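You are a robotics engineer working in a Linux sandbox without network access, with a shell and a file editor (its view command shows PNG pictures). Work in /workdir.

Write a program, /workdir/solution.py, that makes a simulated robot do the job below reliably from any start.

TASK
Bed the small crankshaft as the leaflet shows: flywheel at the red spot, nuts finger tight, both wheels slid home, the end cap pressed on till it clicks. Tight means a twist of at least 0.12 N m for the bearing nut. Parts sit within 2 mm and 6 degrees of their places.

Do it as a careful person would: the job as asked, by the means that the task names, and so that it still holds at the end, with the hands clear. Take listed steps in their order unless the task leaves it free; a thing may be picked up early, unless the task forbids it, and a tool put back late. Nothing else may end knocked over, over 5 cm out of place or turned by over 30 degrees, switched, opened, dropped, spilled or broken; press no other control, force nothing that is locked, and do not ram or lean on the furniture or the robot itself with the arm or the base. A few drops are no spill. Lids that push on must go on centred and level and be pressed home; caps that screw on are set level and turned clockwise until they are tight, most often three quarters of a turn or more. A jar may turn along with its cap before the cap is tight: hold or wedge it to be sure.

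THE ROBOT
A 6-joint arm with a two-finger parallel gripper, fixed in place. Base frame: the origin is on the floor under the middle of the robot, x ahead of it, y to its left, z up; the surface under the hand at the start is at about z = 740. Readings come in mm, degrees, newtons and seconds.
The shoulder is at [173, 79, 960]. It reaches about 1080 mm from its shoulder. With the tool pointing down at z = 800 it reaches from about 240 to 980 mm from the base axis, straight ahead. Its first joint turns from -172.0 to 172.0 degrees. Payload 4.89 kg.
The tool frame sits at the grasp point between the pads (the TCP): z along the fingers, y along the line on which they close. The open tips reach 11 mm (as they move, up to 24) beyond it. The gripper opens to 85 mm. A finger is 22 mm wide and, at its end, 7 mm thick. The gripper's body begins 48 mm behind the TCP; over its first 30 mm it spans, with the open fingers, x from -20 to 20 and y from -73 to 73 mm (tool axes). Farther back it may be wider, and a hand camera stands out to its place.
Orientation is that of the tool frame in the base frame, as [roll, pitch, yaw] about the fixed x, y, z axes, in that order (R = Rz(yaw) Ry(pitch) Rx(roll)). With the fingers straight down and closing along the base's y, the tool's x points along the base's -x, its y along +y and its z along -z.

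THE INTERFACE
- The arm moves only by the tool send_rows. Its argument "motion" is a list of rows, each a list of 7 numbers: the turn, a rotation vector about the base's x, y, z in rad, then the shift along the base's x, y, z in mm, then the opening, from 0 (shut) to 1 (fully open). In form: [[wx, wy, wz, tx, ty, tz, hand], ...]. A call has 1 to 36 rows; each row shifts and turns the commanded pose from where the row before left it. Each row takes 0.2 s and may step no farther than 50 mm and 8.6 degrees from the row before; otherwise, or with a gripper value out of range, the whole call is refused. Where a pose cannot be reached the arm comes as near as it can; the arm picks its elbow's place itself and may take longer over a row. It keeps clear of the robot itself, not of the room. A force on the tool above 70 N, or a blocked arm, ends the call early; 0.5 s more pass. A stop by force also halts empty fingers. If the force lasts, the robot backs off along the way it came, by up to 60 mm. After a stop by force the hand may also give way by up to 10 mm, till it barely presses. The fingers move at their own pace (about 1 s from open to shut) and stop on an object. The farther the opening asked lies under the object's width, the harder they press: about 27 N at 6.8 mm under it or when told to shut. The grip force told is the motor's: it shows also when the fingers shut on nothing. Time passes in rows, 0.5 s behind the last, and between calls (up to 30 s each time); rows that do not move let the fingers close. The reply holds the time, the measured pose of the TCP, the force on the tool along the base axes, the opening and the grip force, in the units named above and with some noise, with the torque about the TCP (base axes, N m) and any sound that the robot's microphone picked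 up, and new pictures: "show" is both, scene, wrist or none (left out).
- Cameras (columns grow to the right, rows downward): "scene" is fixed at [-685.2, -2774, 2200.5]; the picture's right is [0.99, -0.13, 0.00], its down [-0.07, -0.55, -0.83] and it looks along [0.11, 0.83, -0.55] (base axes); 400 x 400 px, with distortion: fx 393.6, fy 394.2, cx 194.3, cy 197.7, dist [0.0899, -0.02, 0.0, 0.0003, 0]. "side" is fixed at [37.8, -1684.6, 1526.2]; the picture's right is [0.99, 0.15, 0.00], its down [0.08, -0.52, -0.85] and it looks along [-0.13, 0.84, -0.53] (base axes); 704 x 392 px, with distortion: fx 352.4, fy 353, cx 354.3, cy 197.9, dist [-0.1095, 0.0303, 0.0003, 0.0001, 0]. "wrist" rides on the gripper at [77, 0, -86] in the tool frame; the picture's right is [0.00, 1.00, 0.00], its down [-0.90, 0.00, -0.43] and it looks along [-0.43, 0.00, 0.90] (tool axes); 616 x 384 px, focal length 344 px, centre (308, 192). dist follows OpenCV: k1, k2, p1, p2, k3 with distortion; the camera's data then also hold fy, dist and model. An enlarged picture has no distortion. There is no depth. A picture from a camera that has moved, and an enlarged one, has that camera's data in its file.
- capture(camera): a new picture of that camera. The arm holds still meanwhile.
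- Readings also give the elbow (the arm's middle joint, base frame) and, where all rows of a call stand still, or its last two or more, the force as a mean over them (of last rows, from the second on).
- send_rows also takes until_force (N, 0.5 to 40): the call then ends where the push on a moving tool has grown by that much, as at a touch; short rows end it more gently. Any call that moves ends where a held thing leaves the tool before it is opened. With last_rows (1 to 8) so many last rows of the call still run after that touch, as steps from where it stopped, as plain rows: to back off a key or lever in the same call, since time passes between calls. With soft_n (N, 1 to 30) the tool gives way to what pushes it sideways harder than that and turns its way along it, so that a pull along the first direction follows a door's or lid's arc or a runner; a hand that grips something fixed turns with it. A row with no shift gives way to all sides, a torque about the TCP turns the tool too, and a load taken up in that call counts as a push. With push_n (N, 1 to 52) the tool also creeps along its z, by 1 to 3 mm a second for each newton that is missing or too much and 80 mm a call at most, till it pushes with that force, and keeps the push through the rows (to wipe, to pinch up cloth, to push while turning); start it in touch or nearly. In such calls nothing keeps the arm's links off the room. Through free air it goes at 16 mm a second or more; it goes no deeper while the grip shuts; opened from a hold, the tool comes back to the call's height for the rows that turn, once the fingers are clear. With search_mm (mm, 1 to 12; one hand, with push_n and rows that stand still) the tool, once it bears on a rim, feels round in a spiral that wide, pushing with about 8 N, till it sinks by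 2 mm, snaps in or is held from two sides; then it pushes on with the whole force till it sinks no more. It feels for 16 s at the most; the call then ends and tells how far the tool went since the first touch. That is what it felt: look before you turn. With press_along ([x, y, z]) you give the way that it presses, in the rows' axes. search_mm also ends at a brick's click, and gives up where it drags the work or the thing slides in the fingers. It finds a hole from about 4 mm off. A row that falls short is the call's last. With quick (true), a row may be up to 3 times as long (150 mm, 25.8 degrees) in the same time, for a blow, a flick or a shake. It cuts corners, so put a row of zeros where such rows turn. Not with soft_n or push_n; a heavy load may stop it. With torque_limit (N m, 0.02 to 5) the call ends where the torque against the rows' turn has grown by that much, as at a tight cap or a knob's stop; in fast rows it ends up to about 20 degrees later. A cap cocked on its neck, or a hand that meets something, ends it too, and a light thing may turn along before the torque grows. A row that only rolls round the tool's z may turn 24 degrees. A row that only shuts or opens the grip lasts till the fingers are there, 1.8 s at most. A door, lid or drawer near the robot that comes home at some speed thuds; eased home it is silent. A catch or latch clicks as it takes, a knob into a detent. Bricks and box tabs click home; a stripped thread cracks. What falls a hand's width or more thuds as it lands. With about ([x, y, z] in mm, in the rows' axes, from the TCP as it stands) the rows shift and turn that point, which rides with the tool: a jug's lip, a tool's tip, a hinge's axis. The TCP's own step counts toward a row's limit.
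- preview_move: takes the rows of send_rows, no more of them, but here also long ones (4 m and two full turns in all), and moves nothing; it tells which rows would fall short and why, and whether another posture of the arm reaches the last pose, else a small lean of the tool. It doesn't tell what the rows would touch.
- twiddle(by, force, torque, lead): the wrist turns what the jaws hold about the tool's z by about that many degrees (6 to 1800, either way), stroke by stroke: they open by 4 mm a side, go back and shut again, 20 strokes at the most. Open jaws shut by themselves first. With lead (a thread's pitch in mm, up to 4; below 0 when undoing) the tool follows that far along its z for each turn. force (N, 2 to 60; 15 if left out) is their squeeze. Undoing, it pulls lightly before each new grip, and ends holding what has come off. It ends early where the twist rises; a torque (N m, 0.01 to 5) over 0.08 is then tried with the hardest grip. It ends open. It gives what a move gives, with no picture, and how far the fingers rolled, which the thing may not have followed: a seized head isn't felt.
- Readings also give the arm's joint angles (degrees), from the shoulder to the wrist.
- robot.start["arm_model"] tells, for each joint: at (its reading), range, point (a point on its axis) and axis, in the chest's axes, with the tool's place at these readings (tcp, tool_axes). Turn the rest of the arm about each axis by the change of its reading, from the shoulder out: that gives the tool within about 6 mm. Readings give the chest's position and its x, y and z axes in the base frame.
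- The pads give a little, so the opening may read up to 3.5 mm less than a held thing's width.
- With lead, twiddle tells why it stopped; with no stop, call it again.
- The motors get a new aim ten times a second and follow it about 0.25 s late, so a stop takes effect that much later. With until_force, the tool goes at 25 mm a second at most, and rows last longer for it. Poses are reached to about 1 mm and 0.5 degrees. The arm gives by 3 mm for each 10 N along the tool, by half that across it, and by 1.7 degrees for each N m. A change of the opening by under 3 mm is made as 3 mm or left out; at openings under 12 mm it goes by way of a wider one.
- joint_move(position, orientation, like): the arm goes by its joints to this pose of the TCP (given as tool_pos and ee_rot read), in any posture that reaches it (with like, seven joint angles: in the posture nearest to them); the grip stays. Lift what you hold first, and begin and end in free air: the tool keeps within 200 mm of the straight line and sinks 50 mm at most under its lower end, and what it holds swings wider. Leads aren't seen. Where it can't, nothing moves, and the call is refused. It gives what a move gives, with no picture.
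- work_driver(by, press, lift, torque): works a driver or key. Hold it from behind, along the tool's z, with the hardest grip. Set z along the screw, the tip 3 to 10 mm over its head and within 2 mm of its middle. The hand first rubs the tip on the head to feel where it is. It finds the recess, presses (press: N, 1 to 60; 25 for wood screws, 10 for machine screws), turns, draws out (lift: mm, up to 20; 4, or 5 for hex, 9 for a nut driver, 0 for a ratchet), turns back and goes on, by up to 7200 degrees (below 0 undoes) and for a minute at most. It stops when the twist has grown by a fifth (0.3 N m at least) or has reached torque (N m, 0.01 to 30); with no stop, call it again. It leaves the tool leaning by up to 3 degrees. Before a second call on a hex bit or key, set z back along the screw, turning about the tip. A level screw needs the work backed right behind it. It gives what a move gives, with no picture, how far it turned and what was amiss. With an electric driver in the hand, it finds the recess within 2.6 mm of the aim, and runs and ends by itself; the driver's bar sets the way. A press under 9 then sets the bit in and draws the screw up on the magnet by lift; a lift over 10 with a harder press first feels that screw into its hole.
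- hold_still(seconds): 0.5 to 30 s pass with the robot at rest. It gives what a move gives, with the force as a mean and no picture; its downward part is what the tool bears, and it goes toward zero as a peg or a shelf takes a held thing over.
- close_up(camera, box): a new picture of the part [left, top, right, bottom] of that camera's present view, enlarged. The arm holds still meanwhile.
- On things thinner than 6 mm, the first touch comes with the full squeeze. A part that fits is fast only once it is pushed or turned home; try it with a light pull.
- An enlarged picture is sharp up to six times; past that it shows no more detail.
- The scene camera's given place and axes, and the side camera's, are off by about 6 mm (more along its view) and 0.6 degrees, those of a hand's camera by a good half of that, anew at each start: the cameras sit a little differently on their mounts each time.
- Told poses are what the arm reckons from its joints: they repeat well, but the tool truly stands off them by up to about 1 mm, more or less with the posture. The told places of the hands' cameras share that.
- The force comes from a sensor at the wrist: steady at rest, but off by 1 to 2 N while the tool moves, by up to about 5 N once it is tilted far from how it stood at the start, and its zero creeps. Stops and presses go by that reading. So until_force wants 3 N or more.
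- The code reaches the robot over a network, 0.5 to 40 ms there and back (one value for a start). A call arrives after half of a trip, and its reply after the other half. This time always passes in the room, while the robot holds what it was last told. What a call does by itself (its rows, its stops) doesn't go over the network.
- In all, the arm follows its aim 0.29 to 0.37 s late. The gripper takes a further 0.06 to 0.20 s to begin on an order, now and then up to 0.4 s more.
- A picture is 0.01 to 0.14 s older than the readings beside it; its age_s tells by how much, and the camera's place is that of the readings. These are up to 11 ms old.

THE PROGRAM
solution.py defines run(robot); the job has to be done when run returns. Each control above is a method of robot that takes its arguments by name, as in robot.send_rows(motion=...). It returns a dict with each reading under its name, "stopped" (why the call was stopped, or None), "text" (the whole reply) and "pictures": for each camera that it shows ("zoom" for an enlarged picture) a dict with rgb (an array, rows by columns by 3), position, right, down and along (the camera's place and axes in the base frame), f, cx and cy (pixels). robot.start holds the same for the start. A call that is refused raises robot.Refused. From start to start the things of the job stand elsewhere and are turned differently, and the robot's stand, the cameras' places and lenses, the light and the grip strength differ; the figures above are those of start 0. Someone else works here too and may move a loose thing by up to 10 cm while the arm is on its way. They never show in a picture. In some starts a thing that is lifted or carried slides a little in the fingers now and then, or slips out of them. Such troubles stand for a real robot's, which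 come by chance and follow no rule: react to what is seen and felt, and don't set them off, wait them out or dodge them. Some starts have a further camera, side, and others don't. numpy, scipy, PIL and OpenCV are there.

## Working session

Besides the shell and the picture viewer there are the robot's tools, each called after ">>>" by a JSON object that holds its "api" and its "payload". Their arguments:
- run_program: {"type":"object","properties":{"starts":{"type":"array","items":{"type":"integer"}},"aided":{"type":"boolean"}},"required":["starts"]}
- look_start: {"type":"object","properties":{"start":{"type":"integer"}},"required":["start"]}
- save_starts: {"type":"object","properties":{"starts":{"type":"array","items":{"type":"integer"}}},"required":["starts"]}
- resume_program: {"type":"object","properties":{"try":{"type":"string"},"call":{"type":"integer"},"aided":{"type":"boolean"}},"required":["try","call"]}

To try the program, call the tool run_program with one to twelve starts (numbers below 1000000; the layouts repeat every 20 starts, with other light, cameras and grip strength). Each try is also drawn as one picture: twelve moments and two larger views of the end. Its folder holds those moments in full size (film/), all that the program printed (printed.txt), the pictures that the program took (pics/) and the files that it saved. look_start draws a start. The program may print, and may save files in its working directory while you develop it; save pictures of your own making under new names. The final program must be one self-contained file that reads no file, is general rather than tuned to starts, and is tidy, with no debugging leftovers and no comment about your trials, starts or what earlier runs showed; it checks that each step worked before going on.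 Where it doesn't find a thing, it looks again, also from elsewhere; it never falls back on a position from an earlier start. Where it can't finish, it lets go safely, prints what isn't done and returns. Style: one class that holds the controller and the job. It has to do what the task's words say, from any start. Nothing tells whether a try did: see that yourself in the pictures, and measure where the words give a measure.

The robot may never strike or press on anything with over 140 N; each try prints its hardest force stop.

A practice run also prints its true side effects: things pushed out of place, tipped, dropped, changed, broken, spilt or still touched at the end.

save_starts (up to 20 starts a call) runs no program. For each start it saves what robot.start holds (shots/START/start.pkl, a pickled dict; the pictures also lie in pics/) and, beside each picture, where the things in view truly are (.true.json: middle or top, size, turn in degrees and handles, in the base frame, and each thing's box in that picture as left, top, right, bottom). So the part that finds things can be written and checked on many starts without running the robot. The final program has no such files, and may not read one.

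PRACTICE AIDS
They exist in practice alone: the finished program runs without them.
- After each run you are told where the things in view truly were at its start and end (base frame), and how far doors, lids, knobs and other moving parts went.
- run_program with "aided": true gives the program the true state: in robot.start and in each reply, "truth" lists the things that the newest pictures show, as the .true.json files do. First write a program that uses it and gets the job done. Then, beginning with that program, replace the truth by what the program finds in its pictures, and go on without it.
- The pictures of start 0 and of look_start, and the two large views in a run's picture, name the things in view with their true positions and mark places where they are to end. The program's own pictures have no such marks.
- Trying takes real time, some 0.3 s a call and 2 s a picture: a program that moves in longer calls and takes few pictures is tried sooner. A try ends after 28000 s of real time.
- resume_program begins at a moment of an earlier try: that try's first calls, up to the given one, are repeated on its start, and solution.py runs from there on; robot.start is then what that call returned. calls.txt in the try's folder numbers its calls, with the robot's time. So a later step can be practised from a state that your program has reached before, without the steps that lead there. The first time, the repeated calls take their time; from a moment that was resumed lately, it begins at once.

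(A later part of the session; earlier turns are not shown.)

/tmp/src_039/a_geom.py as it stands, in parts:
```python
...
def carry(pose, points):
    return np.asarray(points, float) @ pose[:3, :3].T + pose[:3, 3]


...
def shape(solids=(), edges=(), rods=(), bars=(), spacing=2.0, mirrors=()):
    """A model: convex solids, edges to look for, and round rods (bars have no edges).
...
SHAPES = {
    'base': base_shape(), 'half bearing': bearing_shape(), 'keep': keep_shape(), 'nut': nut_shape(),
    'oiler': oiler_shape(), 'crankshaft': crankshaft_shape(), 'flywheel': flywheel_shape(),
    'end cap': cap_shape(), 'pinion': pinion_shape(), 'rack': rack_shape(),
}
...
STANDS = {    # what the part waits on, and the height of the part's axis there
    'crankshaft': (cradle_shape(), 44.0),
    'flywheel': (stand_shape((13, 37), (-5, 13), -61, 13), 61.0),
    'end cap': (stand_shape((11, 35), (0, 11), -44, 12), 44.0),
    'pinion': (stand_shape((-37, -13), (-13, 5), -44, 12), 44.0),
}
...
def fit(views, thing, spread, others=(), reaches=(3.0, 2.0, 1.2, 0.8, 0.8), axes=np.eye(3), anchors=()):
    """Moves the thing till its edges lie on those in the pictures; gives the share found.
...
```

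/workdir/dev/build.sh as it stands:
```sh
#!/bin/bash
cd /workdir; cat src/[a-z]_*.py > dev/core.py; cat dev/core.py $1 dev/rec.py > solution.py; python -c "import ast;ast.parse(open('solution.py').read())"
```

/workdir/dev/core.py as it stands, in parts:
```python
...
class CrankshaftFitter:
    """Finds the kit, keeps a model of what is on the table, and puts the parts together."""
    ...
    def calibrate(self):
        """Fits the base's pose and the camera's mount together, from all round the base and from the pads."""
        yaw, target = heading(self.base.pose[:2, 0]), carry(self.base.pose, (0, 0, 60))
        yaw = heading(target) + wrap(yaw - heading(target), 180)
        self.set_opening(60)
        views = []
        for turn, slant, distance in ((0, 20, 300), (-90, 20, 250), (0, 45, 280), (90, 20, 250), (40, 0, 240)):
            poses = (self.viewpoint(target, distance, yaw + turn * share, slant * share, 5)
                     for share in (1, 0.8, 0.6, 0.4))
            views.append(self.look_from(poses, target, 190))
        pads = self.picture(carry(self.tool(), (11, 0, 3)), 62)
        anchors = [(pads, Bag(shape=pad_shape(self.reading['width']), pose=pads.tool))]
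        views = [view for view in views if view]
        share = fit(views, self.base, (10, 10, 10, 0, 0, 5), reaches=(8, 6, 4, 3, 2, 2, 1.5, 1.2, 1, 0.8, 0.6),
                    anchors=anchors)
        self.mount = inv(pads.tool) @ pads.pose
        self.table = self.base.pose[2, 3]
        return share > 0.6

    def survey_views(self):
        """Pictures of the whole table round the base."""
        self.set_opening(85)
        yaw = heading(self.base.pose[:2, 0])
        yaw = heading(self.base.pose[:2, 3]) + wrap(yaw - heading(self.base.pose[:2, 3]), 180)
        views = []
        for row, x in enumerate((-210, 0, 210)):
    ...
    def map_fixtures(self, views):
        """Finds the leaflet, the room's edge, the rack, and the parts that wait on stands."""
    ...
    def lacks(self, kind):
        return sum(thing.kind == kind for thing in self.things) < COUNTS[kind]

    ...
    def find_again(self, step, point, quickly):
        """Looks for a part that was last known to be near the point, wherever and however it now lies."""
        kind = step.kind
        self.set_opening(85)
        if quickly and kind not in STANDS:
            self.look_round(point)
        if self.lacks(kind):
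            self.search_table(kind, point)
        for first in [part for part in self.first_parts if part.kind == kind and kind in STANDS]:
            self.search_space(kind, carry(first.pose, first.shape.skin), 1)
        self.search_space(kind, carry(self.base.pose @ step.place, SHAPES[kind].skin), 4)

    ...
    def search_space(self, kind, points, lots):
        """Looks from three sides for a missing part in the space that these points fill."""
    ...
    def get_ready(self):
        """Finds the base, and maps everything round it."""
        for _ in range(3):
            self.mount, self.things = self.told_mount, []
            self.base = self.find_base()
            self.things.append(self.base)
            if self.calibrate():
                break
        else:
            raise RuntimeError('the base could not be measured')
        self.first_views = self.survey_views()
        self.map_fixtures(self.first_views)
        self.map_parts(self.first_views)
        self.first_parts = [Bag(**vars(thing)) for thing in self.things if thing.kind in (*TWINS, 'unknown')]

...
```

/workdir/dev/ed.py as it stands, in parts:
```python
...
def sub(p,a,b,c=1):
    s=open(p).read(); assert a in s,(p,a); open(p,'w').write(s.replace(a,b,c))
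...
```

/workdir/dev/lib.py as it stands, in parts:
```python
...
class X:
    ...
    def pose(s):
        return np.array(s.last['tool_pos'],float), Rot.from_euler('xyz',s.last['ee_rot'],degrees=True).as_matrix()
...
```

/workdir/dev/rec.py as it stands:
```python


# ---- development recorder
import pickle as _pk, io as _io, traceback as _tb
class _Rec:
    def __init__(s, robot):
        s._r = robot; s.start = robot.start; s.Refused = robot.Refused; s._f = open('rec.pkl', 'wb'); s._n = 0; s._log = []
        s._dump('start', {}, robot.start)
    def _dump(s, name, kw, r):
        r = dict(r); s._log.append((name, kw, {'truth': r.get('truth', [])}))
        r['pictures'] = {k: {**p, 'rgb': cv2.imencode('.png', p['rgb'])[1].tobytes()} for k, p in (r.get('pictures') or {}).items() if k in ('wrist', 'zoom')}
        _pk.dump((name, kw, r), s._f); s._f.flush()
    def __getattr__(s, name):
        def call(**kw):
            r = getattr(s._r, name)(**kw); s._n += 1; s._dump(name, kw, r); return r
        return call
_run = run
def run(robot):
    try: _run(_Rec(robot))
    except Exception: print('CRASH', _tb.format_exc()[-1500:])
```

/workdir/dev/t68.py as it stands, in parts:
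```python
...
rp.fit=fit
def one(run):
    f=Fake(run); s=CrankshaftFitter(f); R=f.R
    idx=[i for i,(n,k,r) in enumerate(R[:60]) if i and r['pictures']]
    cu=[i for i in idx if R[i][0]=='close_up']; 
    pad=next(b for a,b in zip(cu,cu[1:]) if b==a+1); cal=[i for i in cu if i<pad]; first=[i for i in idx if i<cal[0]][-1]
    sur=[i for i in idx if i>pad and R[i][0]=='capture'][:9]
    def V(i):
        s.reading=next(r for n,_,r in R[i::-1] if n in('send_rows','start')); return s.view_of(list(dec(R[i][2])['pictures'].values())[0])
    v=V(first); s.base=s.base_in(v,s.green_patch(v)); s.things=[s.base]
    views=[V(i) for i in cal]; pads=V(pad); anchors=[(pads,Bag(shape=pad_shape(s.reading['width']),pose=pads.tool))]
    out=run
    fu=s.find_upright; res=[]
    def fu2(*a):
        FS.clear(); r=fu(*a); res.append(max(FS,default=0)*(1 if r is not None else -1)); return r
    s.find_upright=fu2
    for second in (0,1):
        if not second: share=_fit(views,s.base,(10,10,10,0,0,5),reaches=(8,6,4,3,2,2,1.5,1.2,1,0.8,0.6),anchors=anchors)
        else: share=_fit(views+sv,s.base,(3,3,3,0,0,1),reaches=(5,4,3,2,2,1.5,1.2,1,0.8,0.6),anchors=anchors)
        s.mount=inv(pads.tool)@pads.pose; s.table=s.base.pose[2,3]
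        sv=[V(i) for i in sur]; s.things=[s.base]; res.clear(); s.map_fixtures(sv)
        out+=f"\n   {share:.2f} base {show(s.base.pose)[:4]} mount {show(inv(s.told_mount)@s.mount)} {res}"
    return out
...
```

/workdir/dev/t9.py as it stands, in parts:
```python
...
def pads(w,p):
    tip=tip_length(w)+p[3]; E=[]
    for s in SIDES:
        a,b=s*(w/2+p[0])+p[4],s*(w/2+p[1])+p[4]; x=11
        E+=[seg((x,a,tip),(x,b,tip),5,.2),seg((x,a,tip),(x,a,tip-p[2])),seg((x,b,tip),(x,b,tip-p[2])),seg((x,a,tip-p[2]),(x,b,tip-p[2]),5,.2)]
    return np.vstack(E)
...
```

```bash
cd /workdir/dev; python - <<'EOF'
s=open('t68.py').read()
s=s.replace("def one(run):\n","def one(run):\n    try: return one_(run)\n    except Exception as e: return run+' skip '+repr(e)[:40]\ndef one_(run):\n")
open('t68.py','w').write(s)
EOF
ls ../runs/*/rec.pkl | cut -d/ -f3 | tr '\n' ' ' | cut -c1-3000; timeout 570 python t68.py 2>&1 | cut -c1-170
```

```text
014_start1 014_start8 015_start22 015_start23 015_start24 015_start25 015_start26 015_start30 015_start32 015_start34 015_start35 015_start38 015_start39 016_start20 016_start27 016_start29 016_start31 016_start33 016_start36 016_start37 017_start43 017_start44 017_start45 017_start46 017_start47 017_start48 017_start50 017_start52 017_start54 017_start55 017_start58 017_start59 018_start40 018_start41 018_start42 018_start49 018_start51 018_start53 018_start56 018_start57 019_start60 019_start63 020_start3 021_start62 021_start63 021_start64 021_start65 021_start66 021_start68 021_start70 021_start72 021_start74 021_start75 021_start78 021_start79 023_start80 023_start81 023_start82 023_start84 023_start87 023_start88 023_start89 023_start91 023_start93 023_start96 023_start97 023_start99 024_start0 024_start1 024_start2 024_start3 024_start4 024_start5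 024_start6 024_start7 025_start10 025_start11 025_start12 025_start13 025_start14 025_start15 025_start16 025_start17 025_start18 025_start19 025_start8 025_start9 026_start100 026_start101 026_start102 026_start103 026_start104 026_start105 026_start106 026_start107 026_start108 026_start109 026_start110 026_start111 027_start112 027_start113 027_start114 027_start115 027_start116 027_start117 027_start118 027_start119 027_start120 027_start121 027_start122 027_start123 028_start124 028_start125 028_start126 028_start127 028_start128 028_start129 028_start130 028_start131 029_start132 029_start133 029_start134 029_start135 029_start136 029_start137 029_start138 029_start139 029_start144 029_start145 029_start149 029_start169 030_start145 031_start140 031_start141 031_start142 031_start143 031_start146 031_start147 031_start148 031_start150 031_start151 031_start156 031_start164 031_start165 032_start152 032_start153 032_start154 032_start155 032_start157 032_start158 032_start159 032_start160 032_start161 032_start162 033_start160 035_start141 036_start141 037_start141 038_start141 039_start172 039_start173 039_start174 039_start175 039_start176 039_start177 039_start178 039_start179 039_start182 039_start183 039_start184 039_start189 042_start317 
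030_start145 skip KeyError('wrist')
031_start140
   0.89 base [ 560.43 -139.63  740.17    0.01] mount [-3.22  2.59  1.96 -0.13  0.06 -0.34] [0.84, 0.85, 0.81, 0.86, 0.89]
   0.92 base [ 560.43 -139.64  740.08    0.02] mount [-3.34  2.61  1.96 -0.15  0.09 -0.33] [0.85, 0.85, 0.82, 0.85, 0.86]
031_start141
   0.91 base [ 660.45 -140.3   739.99   -0.03] mount [-0.83 -1.81 -6.66  0.31 -0.06 -0.51] [0.77, 0.8, 0.77, 0.84, 0.75]
   0.91 base [ 660.44 -140.3   739.86    0.04] mount [-1.07 -1.67 -6.52  0.25  0.01 -0.46] [0.8, 0.82, 0.76, 0.84, 0.75]
031_start142
   0.89 base [566.11 296.92 740.12  44.88] mount [-0.22  0.49 -1.58  0.11  0.33 -0.41] [0.79, 0.84, 0.77, 0.95, 0.91]
   0.91 base [566.09 296.95 740.16  44.99] mount [-0.44  0.45 -1.72  0.01  0.39 -0.42] [0.78, 0.84, 0.76, 0.94, 0.89]
031_start143
   0.89 base [636.84 226.46 740.19  45.02] mount [-1.47 -0.4   0.05 -0.28  0.15 -0.04] [0.73, 0.8, 0.71, 0.82, 0.72]
   0.91 base [636.86 226.45 740.16  44.98] mount [-1.4  -0.39  0.06 -0.25  0.13 -0.03] [0.72, 0.79, 0.7, 0.83, 0.72]
031_start146
   0.87 base [ 560.05 -139.85  739.88   -0.09] mount [ 0.22  1.74 -1.57  0.06 -0.19  0.08] [0.79, 0.84, 0.73, 0.79, 0.87]
   0.89 base [ 560.06 -139.84  739.97   -0.01] mount [ 0.12  1.62 -1.74 -0.01 -0.15  0.04] [0.8, 0.86, 0.74, 0.79, 0.76]
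031_start147
   0.85 base [ 659.68 -188.95  739.92   -0.45] mount [ -0.86   1.8  -10.03   0.44  -0.06   0.01] [0.63, 0.68, 0.65, 0.83, 0.65]
   0.88 base [ 659.71 -188.94  739.81    0.04] mount [-1.79  1.82 -9.75 -0.02  0.18  0.03] [0.82, 0.82, 0.72, 0.85, 0.85]
031_start148
   0.90 base [ 609.9  -140.11  739.6    -0.02] mount [ 0.93 -2.88 -5.59  0.03  0.17  0.41] [0.83, 0.82, 0.77, 0.9, 0.83]
   0.91 base [ 609.91 -140.09  739.64    0.01] mount [ 0.72 -2.95 -5.71 -0.    0.23  0.39] [0.81, 0.83, 0.74, 0.89, 0.81]
031_start150
   0.87 base [495.04 367.9  740.11  44.95] mount [ 2.93  2.59 -4.36  0.13  0.06  0.16] [0.78, 0.79, 0.69, 0.88, 0.74]
   0.88 base [495.06 367.89 740.13  44.97] mount [ 2.95  2.54 -4.49  0.11  0.05  0.14] [0.77, 0.8, 0.68, 0.84, 0.75]
031_start151
   0.90 base [610.04  10.36 739.66   0.08] mount [-2.92 -0.36  0.18  0.15  0.06 -0.33] [0.82, 0.85, 0.74, 0.86, 0.74]
   0.93 base [610.04  10.36 739.66   0.03] mount [-2.98 -0.32  0.26  0.18  0.08 -0.31] [0.83, 0.84, 0.74, 0.89, 0.75]
031_start156
   0.90 base [610.22  10.09 739.57  -0.08] mount [ 1.1   0.29 -8.4   0.41 -0.   -0.31] [0.83, 0.85, 0.77, 0.9, 0.81]
   0.92 base [610.24  10.08 739.73  -0.05] mount [ 1.08  0.34 -8.7   0.38  0.01 -0.32] [0.82, 0.86, 0.77, 0.89, 0.8]
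031_start164
   0.90 base [610.89 -89.44 739.93   0.1 ] mount [ 3.24  3.23 -7.24  0.08 -0.18 -0.11] [0.77, 0.86, 0.81, 0.87, 0.88]
   0.93 base [610.89 -89.47 739.85   0.06] mount [ 3.26  3.26 -7.24  0.1  -0.19 -0.09] [0.77, 0.87, 0.8, 0.88, 0.89]
031_start165
   0.92 base [660.28 -89.84 739.97  -0.03] mount [-0.88  0.69 -3.01  0.59  0.28 -0.31] [0.76, 0.83, 0.79, 0.88, 0.85]
   0.94 base [660.27 -89.84 739.82   0.06] mount [-1.15  0.72 -3.    0.51  0.36 -0.29] [0.78, 0.83, 0.78, 0.87, 0.85]
032_start152
   0.89 base [ 439.36 -494.81  739.86  -44.99] mount [ 0.86 -1.22 -6.69 -0.34  0.15 -0.  ] [0.75, 0.81, 0.74, 0.87, 0.69]
   0.90 base [ 439.34 -494.84  739.95  -44.96] mount [ 1.02 -1.34 -6.78 -0.38  0.11 -0.04] [0.75, 0.81, 0.74, 0.86, 0.69]
032_start153
   0.92 base [ 610.59 -290.37  740.36   -0.05] mount [-1.67 -0.82 -0.75  0.03  0.44 -0.43] [0.8, 0.86, 0.79, 0.88, 0.86]
   0.92 base [ 610.59 -290.37  740.09   -0.01] mount [-1.98 -0.66 -0.54 -0.01  0.52 -0.36] [0.79, 0.86, 0.8, 0.88, 0.82]
032_start154
   0.92 base [ 610.26 -239.97  739.19   -0.19] mount [ 0.53 -0.7   4.69 -0.04  0.17 -0.18] [0.77, 0.81, 0.73, 0.92, 0.87]
   0.93 base [ 610.26 -239.9   739.61    0.01] mount [ 0.08 -0.49  4.22 -0.22  0.31 -0.18] [0.83, 0.87, 0.75, 0.95, 0.9]
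032_start155
   0.89 base [ 610.54 -190.69  738.93   -0.26] mount [ 1.49 -1.96  1.63  0.39 -0.02 -0.15] [0.7, 0.77, 0.69, 0.8, 0.75]
   0.91 base [ 610.57 -190.62  739.29   -0.01] mount [ 0.79 -1.51  1.09  0.14  0.18 -0.09] [0.81, 0.83, 0.72, 0.91, 0.76]
032_start157
   0.88 base [560.45 -89.97 739.64  -0.1 ] mount [-0.27  3.37 -3.06  0.37 -0.11 -0.11] [0.72, 0.8, 0.79, 0.9, 0.79]
   0.89 base [560.44 -89.96 739.54   0.  ] mount [-0.56  3.42 -3.03  0.29 -0.02 -0.1 ] [0.73, 0.82, 0.76, 0.86, 0.79]
032_start158
   0.89 base [560.02 -90.18 739.7   -0.06] mount [-4.42  1.55  3.28  0.27 -0.25 -0.06] [0.82, 0.85, 0.75, 0.85, 0.83]
   0.92 base [560.03 -90.17 739.73  -0.04] mount [-4.5   1.54  3.32  0.25 -0.22 -0.06] [0.81, 0.85, 0.75, 0.84, 0.82]
032_start159
   0.88 base [659.78 -89.95 738.79  -0.03] mount [ 0.72  0.86  4.77  0.09 -0.04 -0.02] [0.79, 0.85, 0.73, 0.85, 0.84]
   0.91 base [659.8  -90.   738.47  -0.01] mount [ 0.73  0.75  5.05  0.07 -0.05 -0.01] [0.8, 0.84, 0.73, 0.86, 0.81]
032_start160
   0.88 base [ 559.89 -140.06  740.06   -0.06] mount [ 0.85  0.76  2.4  -0.4   0.35 -0.19] [0.83, 0.82, 0.76, 0.84, 0.7]
   0.90 base [ 559.86 -140.01  740.33   -0.03] mount [ 0.68  0.66  2.41 -0.4   0.4  -0.23] [0.83, 0.83, 0.75, 0.84, 0.77]
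032_start161
   0.90 base [ 660.48 -140.24  740.14   -0.04] mount [ 4.51  1.14  0.71 -0.04  0.5   0.3 ] [0.79, 0.81, 0.71, 0.9, 0.68]
   0.90 base [ 660.48 -140.28  739.98   -0.03] mount [ 4.41  1.17  0.66 -0.06  0.53  0.33] [0.81, 0.82, 0.7, 0.91, 0.72]
032_start162
   0.90 base [566.   297.25 739.96  45.1 ] mount [ 2.41  1.27 -5.58 -0.18  0.04 -0.19] [0.67, 0.86, 0.79, 0.92, 0.88]
   0.91 base [566.04 297.24 739.76  44.96] mount [ 2.52  1.3  -5.61 -0.06  0.01 -0.17] [0.71, 0.85, 0.77, 0.91, 0.89]
033_start160 skip KeyError('wrist')
035_start141 skip KeyError('wrist')
039_start172
   0.89 base [ 439.31 -495.    740.24  -44.98] mount [ 2.17  2.55 -4.01 -0.11  0.29 -0.21] [0.78, 0.86, 0.79, 0.92, 0.85]
   0.93 base [ 439.31 -495.02  740.18  -44.96] mount [ 2.15  2.54 -4.13 -0.13  0.3  -0.21] [0.79, 0.85, 0.79, 0.91, 0.83]
039_start173
   0.90 base [ 610.31 -290.16  740.23   -0.1 ] mount [ 0.03 -2.84  3.65 -0.38 -0.17 -0.02] [0.81, 0.82, 0.77, 0.86, 0.7]
   0.91 base [ 610.3  -290.17  740.07   -0.04] mount [-0.29 -2.8   3.72 -0.45 -0.07 -0.  ] [0.8, 0.83, 0.77, 0.84, 0.78]
039_start174
   0.89 base [ 610.19 -239.58  739.93    0.  ] mount [-1.65 -0.03  5.47  0.09 -0.31  0.28] [0.78, 0.84, 0.69, 0.91, 0.83]
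   0.92 base [ 610.2  -239.58  739.76    0.02] mount [-1.75  0.08  5.58  0.07 -0.28  0.33] [0.78, 0.85, 0.69, 0.91, 0.82]
039_start175
   0.89 base [ 610.39 -190.16  739.93   -0.01] mount [ 1.46  0.65 -5.36  0.32 -0.14 -0.43] [0.78, 0.83, 0.72, 0.93, 0.82]
   0.89 base [ 610.39 -190.16  739.74   -0.01] mount [ 1.21  0.79 -5.22  0.31 -0.06 -0.37] [0.81, 0.83, 0.73, 0.93, 0.81]
039_start176
   0.91 base [610.04  10.71 739.87   0.09] mount [-4.77  3.16 -2.76 -0.43  0.27  0.15] [0.84, 0.88, 0.8, 0.91, 0.88]
   0.92 base [610.04  10.66 739.71   0.09] mount [-4.79  3.23 -2.73 -0.43  0.27  0.19] [0.84, 0.88, 0.8, 0.92, 0.88]
039_start177
   0.88 base [560.13 -89.83 739.72   0.04] mount [-0.55 -0.51 -3.03  0.21 -0.28  0.13] [0.77, 0.8, 0.77, 0.89, 0.66]
   0.89 base [560.13 -89.84 739.79   0.  ] mount [-0.59 -0.62 -3.23  0.26 -0.27  0.1 ] [0.76, 0.8, 0.76, 0.89, 0.62]
039_start178
   0.92 base [560.35 -90.07 739.95  -0.06] mount [ 2.13 -0.53 -2.46 -0.1   0.1  -0.16] [0.76, 0.85, 0.78, 0.85, 0.88]
   0.93 base [560.36 -90.09 739.65   0.  ] mount [ 2.11 -0.33 -2.25 -0.17  0.12 -0.08] [0.81, 0.85, 0.77, 0.85, 0.87]
039_start179
   0.91 base [660.75 -90.76 739.36  -0.14] mount [ 0.01  1.42  5.14  0.52 -0.47 -0.42] [0.75, 0.82, 0.76, 0.91, 0.82]
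   0.91 base [660.77 -90.75 739.37  -0.01] mount [-0.58  1.17  4.74  0.41 -0.31 -0.48] [0.74, 0.85, 0.76, 0.93, 0.83]
039_start182
   0.88 base [565.54 296.81 739.42  44.97] mount [ 0.77  1.37 -1.88 -0.25  0.08  0.01] [0.68, 0.82, 0.73, 0.91, 0.8]
   0.90 base [565.54 296.82 739.51  44.95] mount [ 0.7   1.28 -2.03 -0.24  0.11 -0.03] [0.69, 0.82, 0.73, 0.91, 0.84]
039_start183
   0.90 base [636.85 226.72 740.05  45.03] mount [-1.02  0.96 -3.98 -0.47  0.15 -0.22] [0.77, 0.84, 0.78, 0.82, 0.79]
   0.92 base [636.87 226.7  739.89  44.92] mount [-0.87  1.03 -3.96 -0.38  0.11 -0.19] [0.77, 0.83, 0.75, 0.86, 0.81]
039_start184
   0.90 base [610.42 -89.98 740.29   0.02] mount [-0.38  0.36  3.06 -0.1  -0.17 -0.24] [0.81, 0.82, 0.82, 0.9, 0.84]
   0.92 base [610.43 -90.   740.17   0.01] mount [-0.42  0.4   3.07 -0.1  -0.16 -0.22] [0.81, 0.82, 0.82, 0.91, 0.84]
039_start189
   0.87 base [ 508.57 -424.57  739.63  -45.2 ] mount [-0.15 -0.3   0.69 -0.17  0.22  0.14] [0.73, 0.8, 0.75, 0.9, 0.79]
   0.90 base [ 508.58 -424.59  739.7   -45.1 ] mount [-0.32 -0.33  0.66 -0.27  0.26  0.13] [0.75, 0.83, 0.74, 0.91, 0.79]
042_start317
   0.90 base [560.75 -90.27 740.38  -0.28] mount [-3.11 -2.73  1.94  0.25 -0.13 -0.22] [0.75, 0.78, 0.69, 0.79, 0.76]
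   0.90 base [560.78 -90.31 740.39  -0.08] mount [-3.37 -2.7   1.7   0.05 -0.05 -0.23] [0.71, 0.82, 0.78, 0.86, 0.74]
```

```bash
cd /workdir/dev; cat ed.py; grep -n "STANDS\b" ../src/*.py | cut -c1-170; sed -n '/^STANDS/,/^}/p' ../src/a_geom.py | head -12
cat > /tmp/e1.py <<'EOF'
exec(open('ed.py').read())
sub(B, '''        """Fits the base's pose and the camera's mount together, from all round the base and from the pads."""
''', '''        """Fits the base's pose and the camera's mount together, from all round the base and from the pads.

        The pictures of the whole table serve for a second fit: they show the base far off their
        middle, which fixes the camera's roll.
        """
''')
sub(B, '''        views = [view for view in views if view]
        share = fit(views, self.base, (10, 10, 10, 0, 0, 5), reaches=(8, 6, 4, 3, 2, 2, 1.5, 1.2, 1, 0.8, 0.6),
                    anchors=anchors)
        self.mount = inv(pads.tool) @ pads.pose
        self.table = self.base.pose[2, 3]
        return share > 0.6
''', '''        views = [view for view in views if view]

        def fits(views, spread, first_reaches):
            share = fit(views, self.base, spread, reaches=(*first_reaches, 4, 3, 2, 2, 1.5, 1.2, 1, 0.8, 0.6),
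                        anchors=anchors)
            self.mount, self.table = inv(pads.tool) @ pads.pose, self.base.pose[2, 3]
            return share > 0.6

        if not fits(views, (10, 10, 10, 0, 0, 5), (8, 6)):
            return False
        self.first_views = self.survey_views()
        return fits(views + self.first_views, (3, 3, 3, 0, 0, 1), (5,))
''')
sub(F, '''        """Finds the base, and maps everything round it."""
        for _ in range(3):
''', '''        """Finds the base, and maps everything round it; measures anew if a part is not seen on its stand."""
        for tries_left in (2, 1, 0):
''')
sub(F, '''            if self.calibrate():
                break
        else:
            raise RuntimeError('the base could not be measured')
        self.first_views = self.survey_views()
        self.map_fixtures(self.first_views)
''', '''            if self.calibrate():
                self.map_fixtures(self.first_views)
                if not (tries_left and any(self.lacks(kind) for kind in STANDS)):
                    break
        else:
            raise RuntimeError('the base could not be measured')
''')
sub(D, '''        for first in [part for part in self.first_parts if part.kind == kind and kind in STANDS]:
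            self.search_space(kind, carry(first.pose, first.shape.skin), 1)
''', '''        for stand in [thing for thing in self.things if kind in STANDS and thing.shape is STANDS[kind][0]]:
            self.search_space(kind, carry(stand.pose, SHAPES[kind].skin), 1)
''')
EOF
cp -r ../src /tmp/src_candidate_2; python /tmp/e1.py; cd ..; diff -r /tmp/src_candidate_2 src
```

```text
import os; os.chdir('/workdir')
def sub(p,a,b,c=1):
    s=open(p).read(); assert a in s,(p,a); open(p,'w').write(s.replace(a,b,c))
def between(p,a,b,new):
    s=open(p).read(); i=s.index(a); j=s.index(b,i) if b else len(s); open(p,'w').write(s[:i]+new+s[j:])
A,B,C,D,E,F=['src/'+n+'.py' for n in 'a_geom b_arm c_map d_parts e_plan f_work'.split()]
../src/a_geom.py:330:STANDS = {    # what the part waits on, and the height of the part's axis there
../src/c_map.py:45:        for kind in STANDS:
../src/c_map.py:56:        stand, height = STANDS[kind]
../src/d_parts.py:25:        missing = [kind for kind in RESTS if kind not in STANDS and self.lacks(kind)]
../src/d_parts.py:47:            wanted = size < 260 and any(self.lacks(kind) for kind in RESTS if kind not in STANDS)
../src/d_parts.py:72:        if quickly and kind not in STANDS:
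../src/d_parts.py:76:        for first in [part for part in self.first_parts if part.kind == kind and kind in STANDS]:
STANDS = {    # what the part waits on, and the height of the part's axis there
    'crankshaft': (cradle_shape(), 44.0),
    'flywheel': (stand_shape((13, 37), (-5, 13), -61, 13), 61.0),
    'end cap': (stand_shape((11, 35), (0, 11), -44, 12), 44.0),
    'pinion': (stand_shape((-37, -13), (-13, 5), -44, 12), 44.0),
}
diff -r /tmp/src_candidate_2/b_arm.py src/b_arm.py
206c206,210
<         """Fits the base's pose and the camera's mount together, from all round the base and from the pads."""
---
>         """Fits the base's pose and the camera's mount together, from all round the base and from the pads.
> 
>         The pictures of the whole table serve for a second fit: they show the base far off their
>         middle, which fixes the camera's roll.
>         """
218,222c222,232
<         share = fit(views, self.base, (10, 10, 10, 0, 0, 5), reaches=(8, 6, 4, 3, 2, 2, 1.5, 1.2, 1, 0.8, 0.6),
<                     anchors=anchors)
<         self.mount = inv(pads.tool) @ pads.pose
<         self.table = self.base.pose[2, 3]
<         return share > 0.6
---
> 
>         def fits(views, spread, first_reaches):
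>             share = fit(views, self.base, spread, reaches=(*first_reaches, 4, 3, 2, 2, 1.5, 1.2, 1, 0.8, 0.6),
>                         anchors=anchors)
>             self.mount, self.table = inv(pads.tool) @ pads.pose, self.base.pose[2, 3]
>             return share > 0.6
> 
>         if not fits(views, (10, 10, 10, 0, 0, 5), (8, 6)):
>             return False
>         self.first_views = self.survey_views()
>         return fits(views + self.first_views, (3, 3, 3, 0, 0, 1), (5,))
diff -r /tmp/src_candidate_2/d_parts.py src/d_parts.py
76,77c76,77
<         for first in [part for part in self.first_parts if part.kind == kind and kind in STANDS]:
<             self.search_space(kind, carry(first.pose, first.shape.skin), 1)
---
>         for stand in [thing for thing in self.things if kind in STANDS and thing.shape is STANDS[kind][0]]:
>             self.search_space(kind, carry(stand.pose, SHAPES[kind].skin), 1)
diff -r /tmp/src_candidate_2/f_work.py src/f_work.py
387,388c387,388
<         """Finds the base, and maps everything round it."""
<         for _ in range(3):
---
>         """Finds the base, and maps everything round it; measures anew if a part is not seen on its stand."""
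>         for tries_left in (2, 1, 0):
393c393,395
<                 break
---
>                 self.map_fixtures(self.first_views)
>                 if not (tries_left and any(self.lacks(kind) for kind in STANDS)):
>                     break
396,397d397
<         self.first_views = self.survey_views()
<         self.map_fixtures(self.first_views)
```

```bash
cd /workdir; cat dev/x3.py > dev/x70.py; cat >> dev/x70.py <<'EOF'


_ms = CrankshaftFitter.map_stand
def _blind(s, views, kind):
    _ms(s, views, kind)
    s.things = [t for t in s.things if t.kind != kind]
CrankshaftFitter.map_stand = _blind
EOF
bash dev/build.sh dev/x70.py
```

```text
(no output)
```

>>> {"api": "run_program", "payload": {"starts": [317,147]}}

```text
start 317: the program ran to its end; ended at 2317 s after 816 calls; force stops 0; side effects: none; picture: runs/043_start317/film.png
truly, at the start (base frame, mm): small crankshaft middle [680.0, -93.0, 774.0], turned 180.0 degrees; half bearing middle [424.0, -119.0, 749.0], turned 13.0 degrees; half bearing middle [484.0, 111.0, 749.0], turned -96.0 degrees; bearing keep middle [587.0, 313.0, 745.0], turned 5.0 degrees; wick oiler middle [396.0, 128.0, 754.0], turned 18.0 degrees; half bearing middle [796.0, 200.0, 749.0], turned -98.0 degrees; half bearing middle [503.0, 164.0, 749.0], turned -86.0 degrees; bearing keep middle [736.0, 103.0, 745.0], turned -68.0 degrees; flywheel middle [565.0, -314.0, 801.0], turned 90.0 degrees; bearing nut middle [737.0, 25.0, 745.0], turned -122.0 degrees; end cap middle [695.0, -302.0, 784.0], turned 90.0 degrees
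truly, at the end (base frame, mm): small crankshaft middle [560.0, -94.0, 805.0], turned 179.0 degrees; half bearing middle [560.0, -140.0, 806.0], turned 90.0 degrees; half bearing middle [560.0, -140.0, 824.0], turned -90.0 degrees; bearing keep middle [560.0, -140.0, 838.0], turned 0.0 degrees; wick oiler middle [560.0, -140.0, 848.0], turned -13.0 degrees; half bearing middle [560.0, -40.0, 806.0], turned -90.0 degrees; half bearing middle [560.0, -40.0, 824.0], turned -90.0 degrees; bearing keep middle [560.0, -40.0, 838.0], turned 0.0 degrees; wick oiler middle [559.0, -40.0, 848.0], turned -67.0 degrees; flywheel middle [560.0, -170.0, 814.0], turned 5.0 degrees; bearing nut middle [587.0, -140.0, 848.0], turned -133.0 degrees; bearing nut middle [587.0, -40.0, 848.0], turned -65.0 degrees; bearing nut middle [533.0, -140.0, 848.0], turned 175.0 degrees; bearing nut middle [533.0, -40.0, 848.0], turned 108.0 degrees; end cap middle [560.0, -194.0, 815.0], turned 0.0 degrees; leaflet middle [891.0, -93.0, 873.0], turned -90.0 degrees
The half bearing slipped out of the fingers and has to be found again.
The end cap slipped out of the fingers and has to be found again.
The crankshaft is bedded, with all parts on.
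drops 2 moved 1 plans 29 offerF 1 slideF 0 rolls ['3.5', '-0.3', '3.8', '2.7']

start 147: the program ran to its end; ended at 1716 s after 666 calls; force stops 0; side effects: none; picture: runs/043_start147/film.png
truly, at the start (base frame, mm): small crankshaft middle [780.0, -193.0, 774.0], turned -180.0 degrees; half bearing middle [967.0, 104.0, 749.0], turned -147.0 degrees; half bearing middle [619.0, -25.0, 749.0], turned -60.0 degrees; bearing keep middle [778.0, 62.0, 745.0], turned 46.0 degrees; half bearing middle [400.0, 30.0, 749.0], turned 122.0 degrees; half bearing middle [635.0, 73.0, 749.0], turned -123.0 degrees; bearing keep middle [713.0, 213.0, 745.0], turned -87.0 degrees; wick oiler middle [661.0, 21.0, 754.0], turned 74.0 degrees; flywheel middle [665.0, -414.0, 801.0], turned 90.0 degrees; road pinion middle [790.0, 135.0, 784.0], turned -90.0 degrees; bearing nut middle [815.0, -8.0, 745.0], turned 140.0 degrees; bearing nut middle [834.0, -186.0, 745.0], turned -53.0 degrees; end cap middle [795.0, -402.0, 784.0], turned 90.0 degrees
truly, at the end (base frame, mm): small crankshaft middle [661.0, -192.0, 805.0], turned 0.0 degrees; half bearing middle [660.0, -140.0, 806.0], turned -90.0 degrees; half bearing middle [660.0, -140.0, 824.0], turned -90.0 degrees; bearing keep middle [660.0, -140.0, 838.0], turned 0.0 degrees; wick oiler middle [954.0, 176.0, 754.0], turned -32.0 degrees; half bearing middle [660.0, -240.0, 806.0], turned 90.0 degrees; half bearing middle [660.0, -240.0, 824.0], turned -90.0 degrees; bearing keep middle [660.0, -240.0, 838.0], turned -180.0 degrees; wick oiler middle [661.0, 21.0, 754.0], turned 74.0 degrees; flywheel middle [665.0, -414.0, 801.0], turned 90.0 degrees; road pinion middle [790.0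, 134.0, 784.0], turned 0.0 degrees; bearing nut middle [687.0, -140.0, 849.0], turned 116.0 degrees; bearing nut middle [633.0, -240.0, 848.0], turned -64.0 degrees; bearing nut middle [687.0, -240.0, 848.0], turned -132.0 degrees; end cap middle [795.0, -402.0, 784.0], turned 90.0 degrees
The nut slipped out of the fingers and has to be found again.
Stopped: no nut could be found and picked up. Not fitted: 1 x nut, 2 x oiler, 1 x flywheel, 1 x end cap, 1 x pinion
drops 1 moved 3 plans 29 offerF 0 slideF 0 rolls ['3.1', '-1.8']
```

```bash
cd /workdir; cat src/[a-z]_*.py > solution.py; n=$(grep -n DROP runs/043_start147/log.txt | head -1 | cut -d: -f1); sed -n "$((n-8)),\$p" runs/043_start147/log.txt | cut -c1-250
```

```text
[531] take None   [148.9, 325.5, 131.0]
[531] == plan nut ([137.8, 315.8, 53.1, -178.8, -8.9, 85.9], 'cost 8.3', 'in_hand', [7.9, 0.0, 23.0, 90.0, 0.0, -86.6], 29) ASIDE 
[534] SH still_there nut [0.73, 0.87]
[534] still_there True [9.9, -1.6, 0.8, -0.3, -4.1, -0.6]
[534] take None   [150.4, 314.3, 130.2]
[534] == plan nut ([127.8, 316.5, 53.1, 177.1, -8.9, 85.9], 'cost 8.0', 'in_hand', [6.9, 1.2, 25.5, 79.2, 28.2, -112.0], 31.5) ASIDE 
[537] SH still_there nut [0.78, 0.78]
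[537] still_there True [0.9, -0.2, 0.3, 0.2, 2.4, 0.4]
[541] !! lose nut [121. 330.  87.] DROP
[541] take None stopped in row 3: the held thing left th  [120.7, 330.2, 98.7]
[560] novelties [([-23.0, 2.0, 52.0], 1284), ([3.0, -226.0, 28.0], 562), ([114.0, 6.0, 45.0], 1963), ([133.0, -218.0, 23.0], 358), ([146.0, 321.0, 32.0], 58)]
[567] search_space [('nut', [134.6, 317.0, 52.4, -178.1, -0.2, -91.9])]
[567] search_space []
[567] search_space []
[567] search_space []
[567] search_space []
[567] map_parts [('unkn', [133.3, 329.9, -0.0, -0.0, -0.0, -0.0]), ('unkn', [149.2, -212.7, 0.0, -0.0, -0.0, -0.0]), ('unkn', [121.9, -222.3, 0.0, -0.0, -0.0, -0.0]), ('unkn', [19.1, -222.9, 0.0, -0.0, -0.0, -0.0])]
[567] search_table [('nut', [134.6, 317.0, 52.4, -178.1, -0.2, -91.9]), ('unkn', [133.3, 329.9, -0.0, -0.0, -0.0, -0.0]), ('unkn', [149.2, -212.7, 0.0, -0.0, -0.0, -0.0]), ('unkn', [121.9, -222.3, 0.0, -0.0, -0.0, -0.0]), ('unkn', [19.1, -222.9, 0.0,
[567] search_space []
[567] find_again None   [133.4, 294.7, 113.5]
[567] == plan nut ([134.6, 317.0, 52.4, -178.1, -0.2, -91.9], 'cost 5.8', 'in_hand', [8.0, 0.0, 24.0, 90.0, 0.0, 88.1], 29) ASIDE 
[570] SH still_there nut [0.79, 0.72]
[570] still_there True [1.6, 0.0, -0.4, 0.0, 0.3, -0.0]
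[577] SH still_there nut [0.79, 0.77]
[577] still_there True [1.4, -0.0, 0.0, 0.0, 1.3, -0.0]
[577] take None   [132.9, 325.7, 131.5]
[577] == plan nut ([131.5, 317.3, 52.4, -179.8, -0.2, -91.9], 'cost 6.2', 'in_hand', [-7.9, 0.0, 23.0, -90.0, 0.0, 95.6], 29) ASIDE 
[581] SH still_there nut [0.71, 0.71]
[581] still_there True [-0.1, -0.0, -0.2, -0.0, -0.8, 0.0]
[587] SH still_there nut [0.71, 0.75]
[587] still_there True [-0.8, -0.0, 0.2, 0.0, 0.6, -0.0]
[587] take None   [131.9, 315.6, 130.6]
[587] == plan nut ([132.4, 317.3, 52.4, -179.6, -0.2, -91.9], 'cost 6.2', 'in_hand', [-7.9, 0.0, 25.1, -90.0, 0.0, 80.6], 29) ASIDE 
[590] SH still_there nut [0.65, 0.66]
[590] still_there True [0.2, 0.0, -0.9, 0.0, 0.1, -0.0]
[596] SH still_there nut [0.71, 0.78]
[596] still_there True [0.2, -0.0, 0.1, 0.0, 0.4, -0.0]
[596] take None   [132.5, 336.5, 131.2]
[596] == plan nut ([131.9, 318.0, 52.5, 180.0, -0.2, -91.9], 'cost 6.9', 'in_hand', [8.0, 0.0, 24.0, 90.0, 0.0, 88.1], 29) ASIDE 
[599] SH still_there nut [0.77, 0.81]
[599] still_there True [0.1, -0.0, 0.6, -0.0, -0.7, 0.0]
[606] SH still_there nut [0.81, 0.83]
[606] still_there True [0.8, -0.1, 0.6, 0.0, 0.5, -0.0]
[606] take None   [132.1, 325.9, 130.6]
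[606] == plan nut ([131.0, 316.8, 52.5, -179.9, -0.2, -91.9], 'cost 7.9', 'in_hand', [-7.9, 0.0, 25.1, -90.0, 0.0, 80.6], 29) ASIDE 
[607] !! lose nut [131. 317.  53.] not held
[607] take None   [132.0, 326.1, 130.9]
[628] novelties [([-23.0, 2.0, 53.0], 1223), ([3.0, -226.0, 28.0], 568), ([75.0, -30.0, 116.0], 15), ([114.0, 4.0, 44.0], 2099), ([133.0, -218.0, 22.0], 340), ([122.0, 313.0, 96.0], 19), ([141.0, 321.0, 28.0], 80)]
[636] search_space [('nut', [138.0, 313.9, 39.4, 0.2, -27.8, 90.8])]
[636] search_space []
[636] search_space []
[636] search_space []
[636] search_space []
[636] map_parts [('unkn', [137.2, 338.5, -0.0, -0.0, -0.0, -0.0]), ('unkn', [127.7, 322.6, -0.0, -0.0, -0.0, -0.0]), ('unkn', [149.0, -212.9, 0.0, -0.0, -0.0, -0.0]), ('unkn', [121.8, -222.4, 0.0, -0.0, -0.0, -0.0]), ('unkn', [15.3, -223.1, 0.0, -0.0
[636] search_table [('nut', [138.0, 313.9, 39.4, 0.2, -27.8, 90.8]), ('unkn', [137.2, 338.5, -0.0, -0.0, -0.0, -0.0]), ('unkn', [127.7, 322.6, -0.0, -0.0, -0.0, -0.0]), ('unkn', [149.0, -212.9, 0.0, -0.0, -0.0, -0.0]), ('unkn', [121.8, -222.4, 0.0, -
[636] search_space []
[636] find_again None   [126.4, 352.2, 109.0]
[636] == plan nut None  
[636] == plan nut None  DICE
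[636] !! lose nut [138. 314.  39.] not held
[657] novelties [([-22.0, 3.0, 52.0], 1155), ([4.0, -226.0, 28.0], 563), ([113.0, 4.0, 45.0], 2084), ([134.0, -218.0, 23.0], 356), ([123.0, 314.0, 94.0], 27), ([139.0, 321.0, 29.0], 90)]
[665] search_space [('nut', [137.9, 316.4, 41.8, -0.2, 7.4, 96.9])]
[665] search_space []
[665] search_space []
[665] search_space []
[665] search_space []
[665] map_parts [('unkn', [132.1, 329.0, -0.0, -0.0, -0.0, -0.0]), ('unkn', [148.6, -212.5, 0.0, -0.0, -0.0, -0.0]), ('unkn', [121.9, -222.4, 0.0, -0.0, -0.0, -0.0]), ('unkn', [15.2, -223.6, 0.0, -0.0, -0.0, -0.0])]
[665] search_table [('nut', [137.9, 316.4, 41.8, -0.2, 7.4, 96.9]), ('unkn', [132.1, 329.0, -0.0, -0.0, -0.0, -0.0]), ('unkn', [148.6, -212.5, 0.0, -0.0, -0.0, -0.0]), ('unkn', [121.9, -222.4, 0.0, -0.0, -0.0, -0.0]), ('unkn', [15.2, -223.6, 0.0, -0.
[665] search_space []
[665] find_again None   [124.0, 352.0, 109.0]
[665] == plan nut None  
[665] == plan nut None  DICE
[665] set_down None   [124.0, 352.0, 109.0]
```

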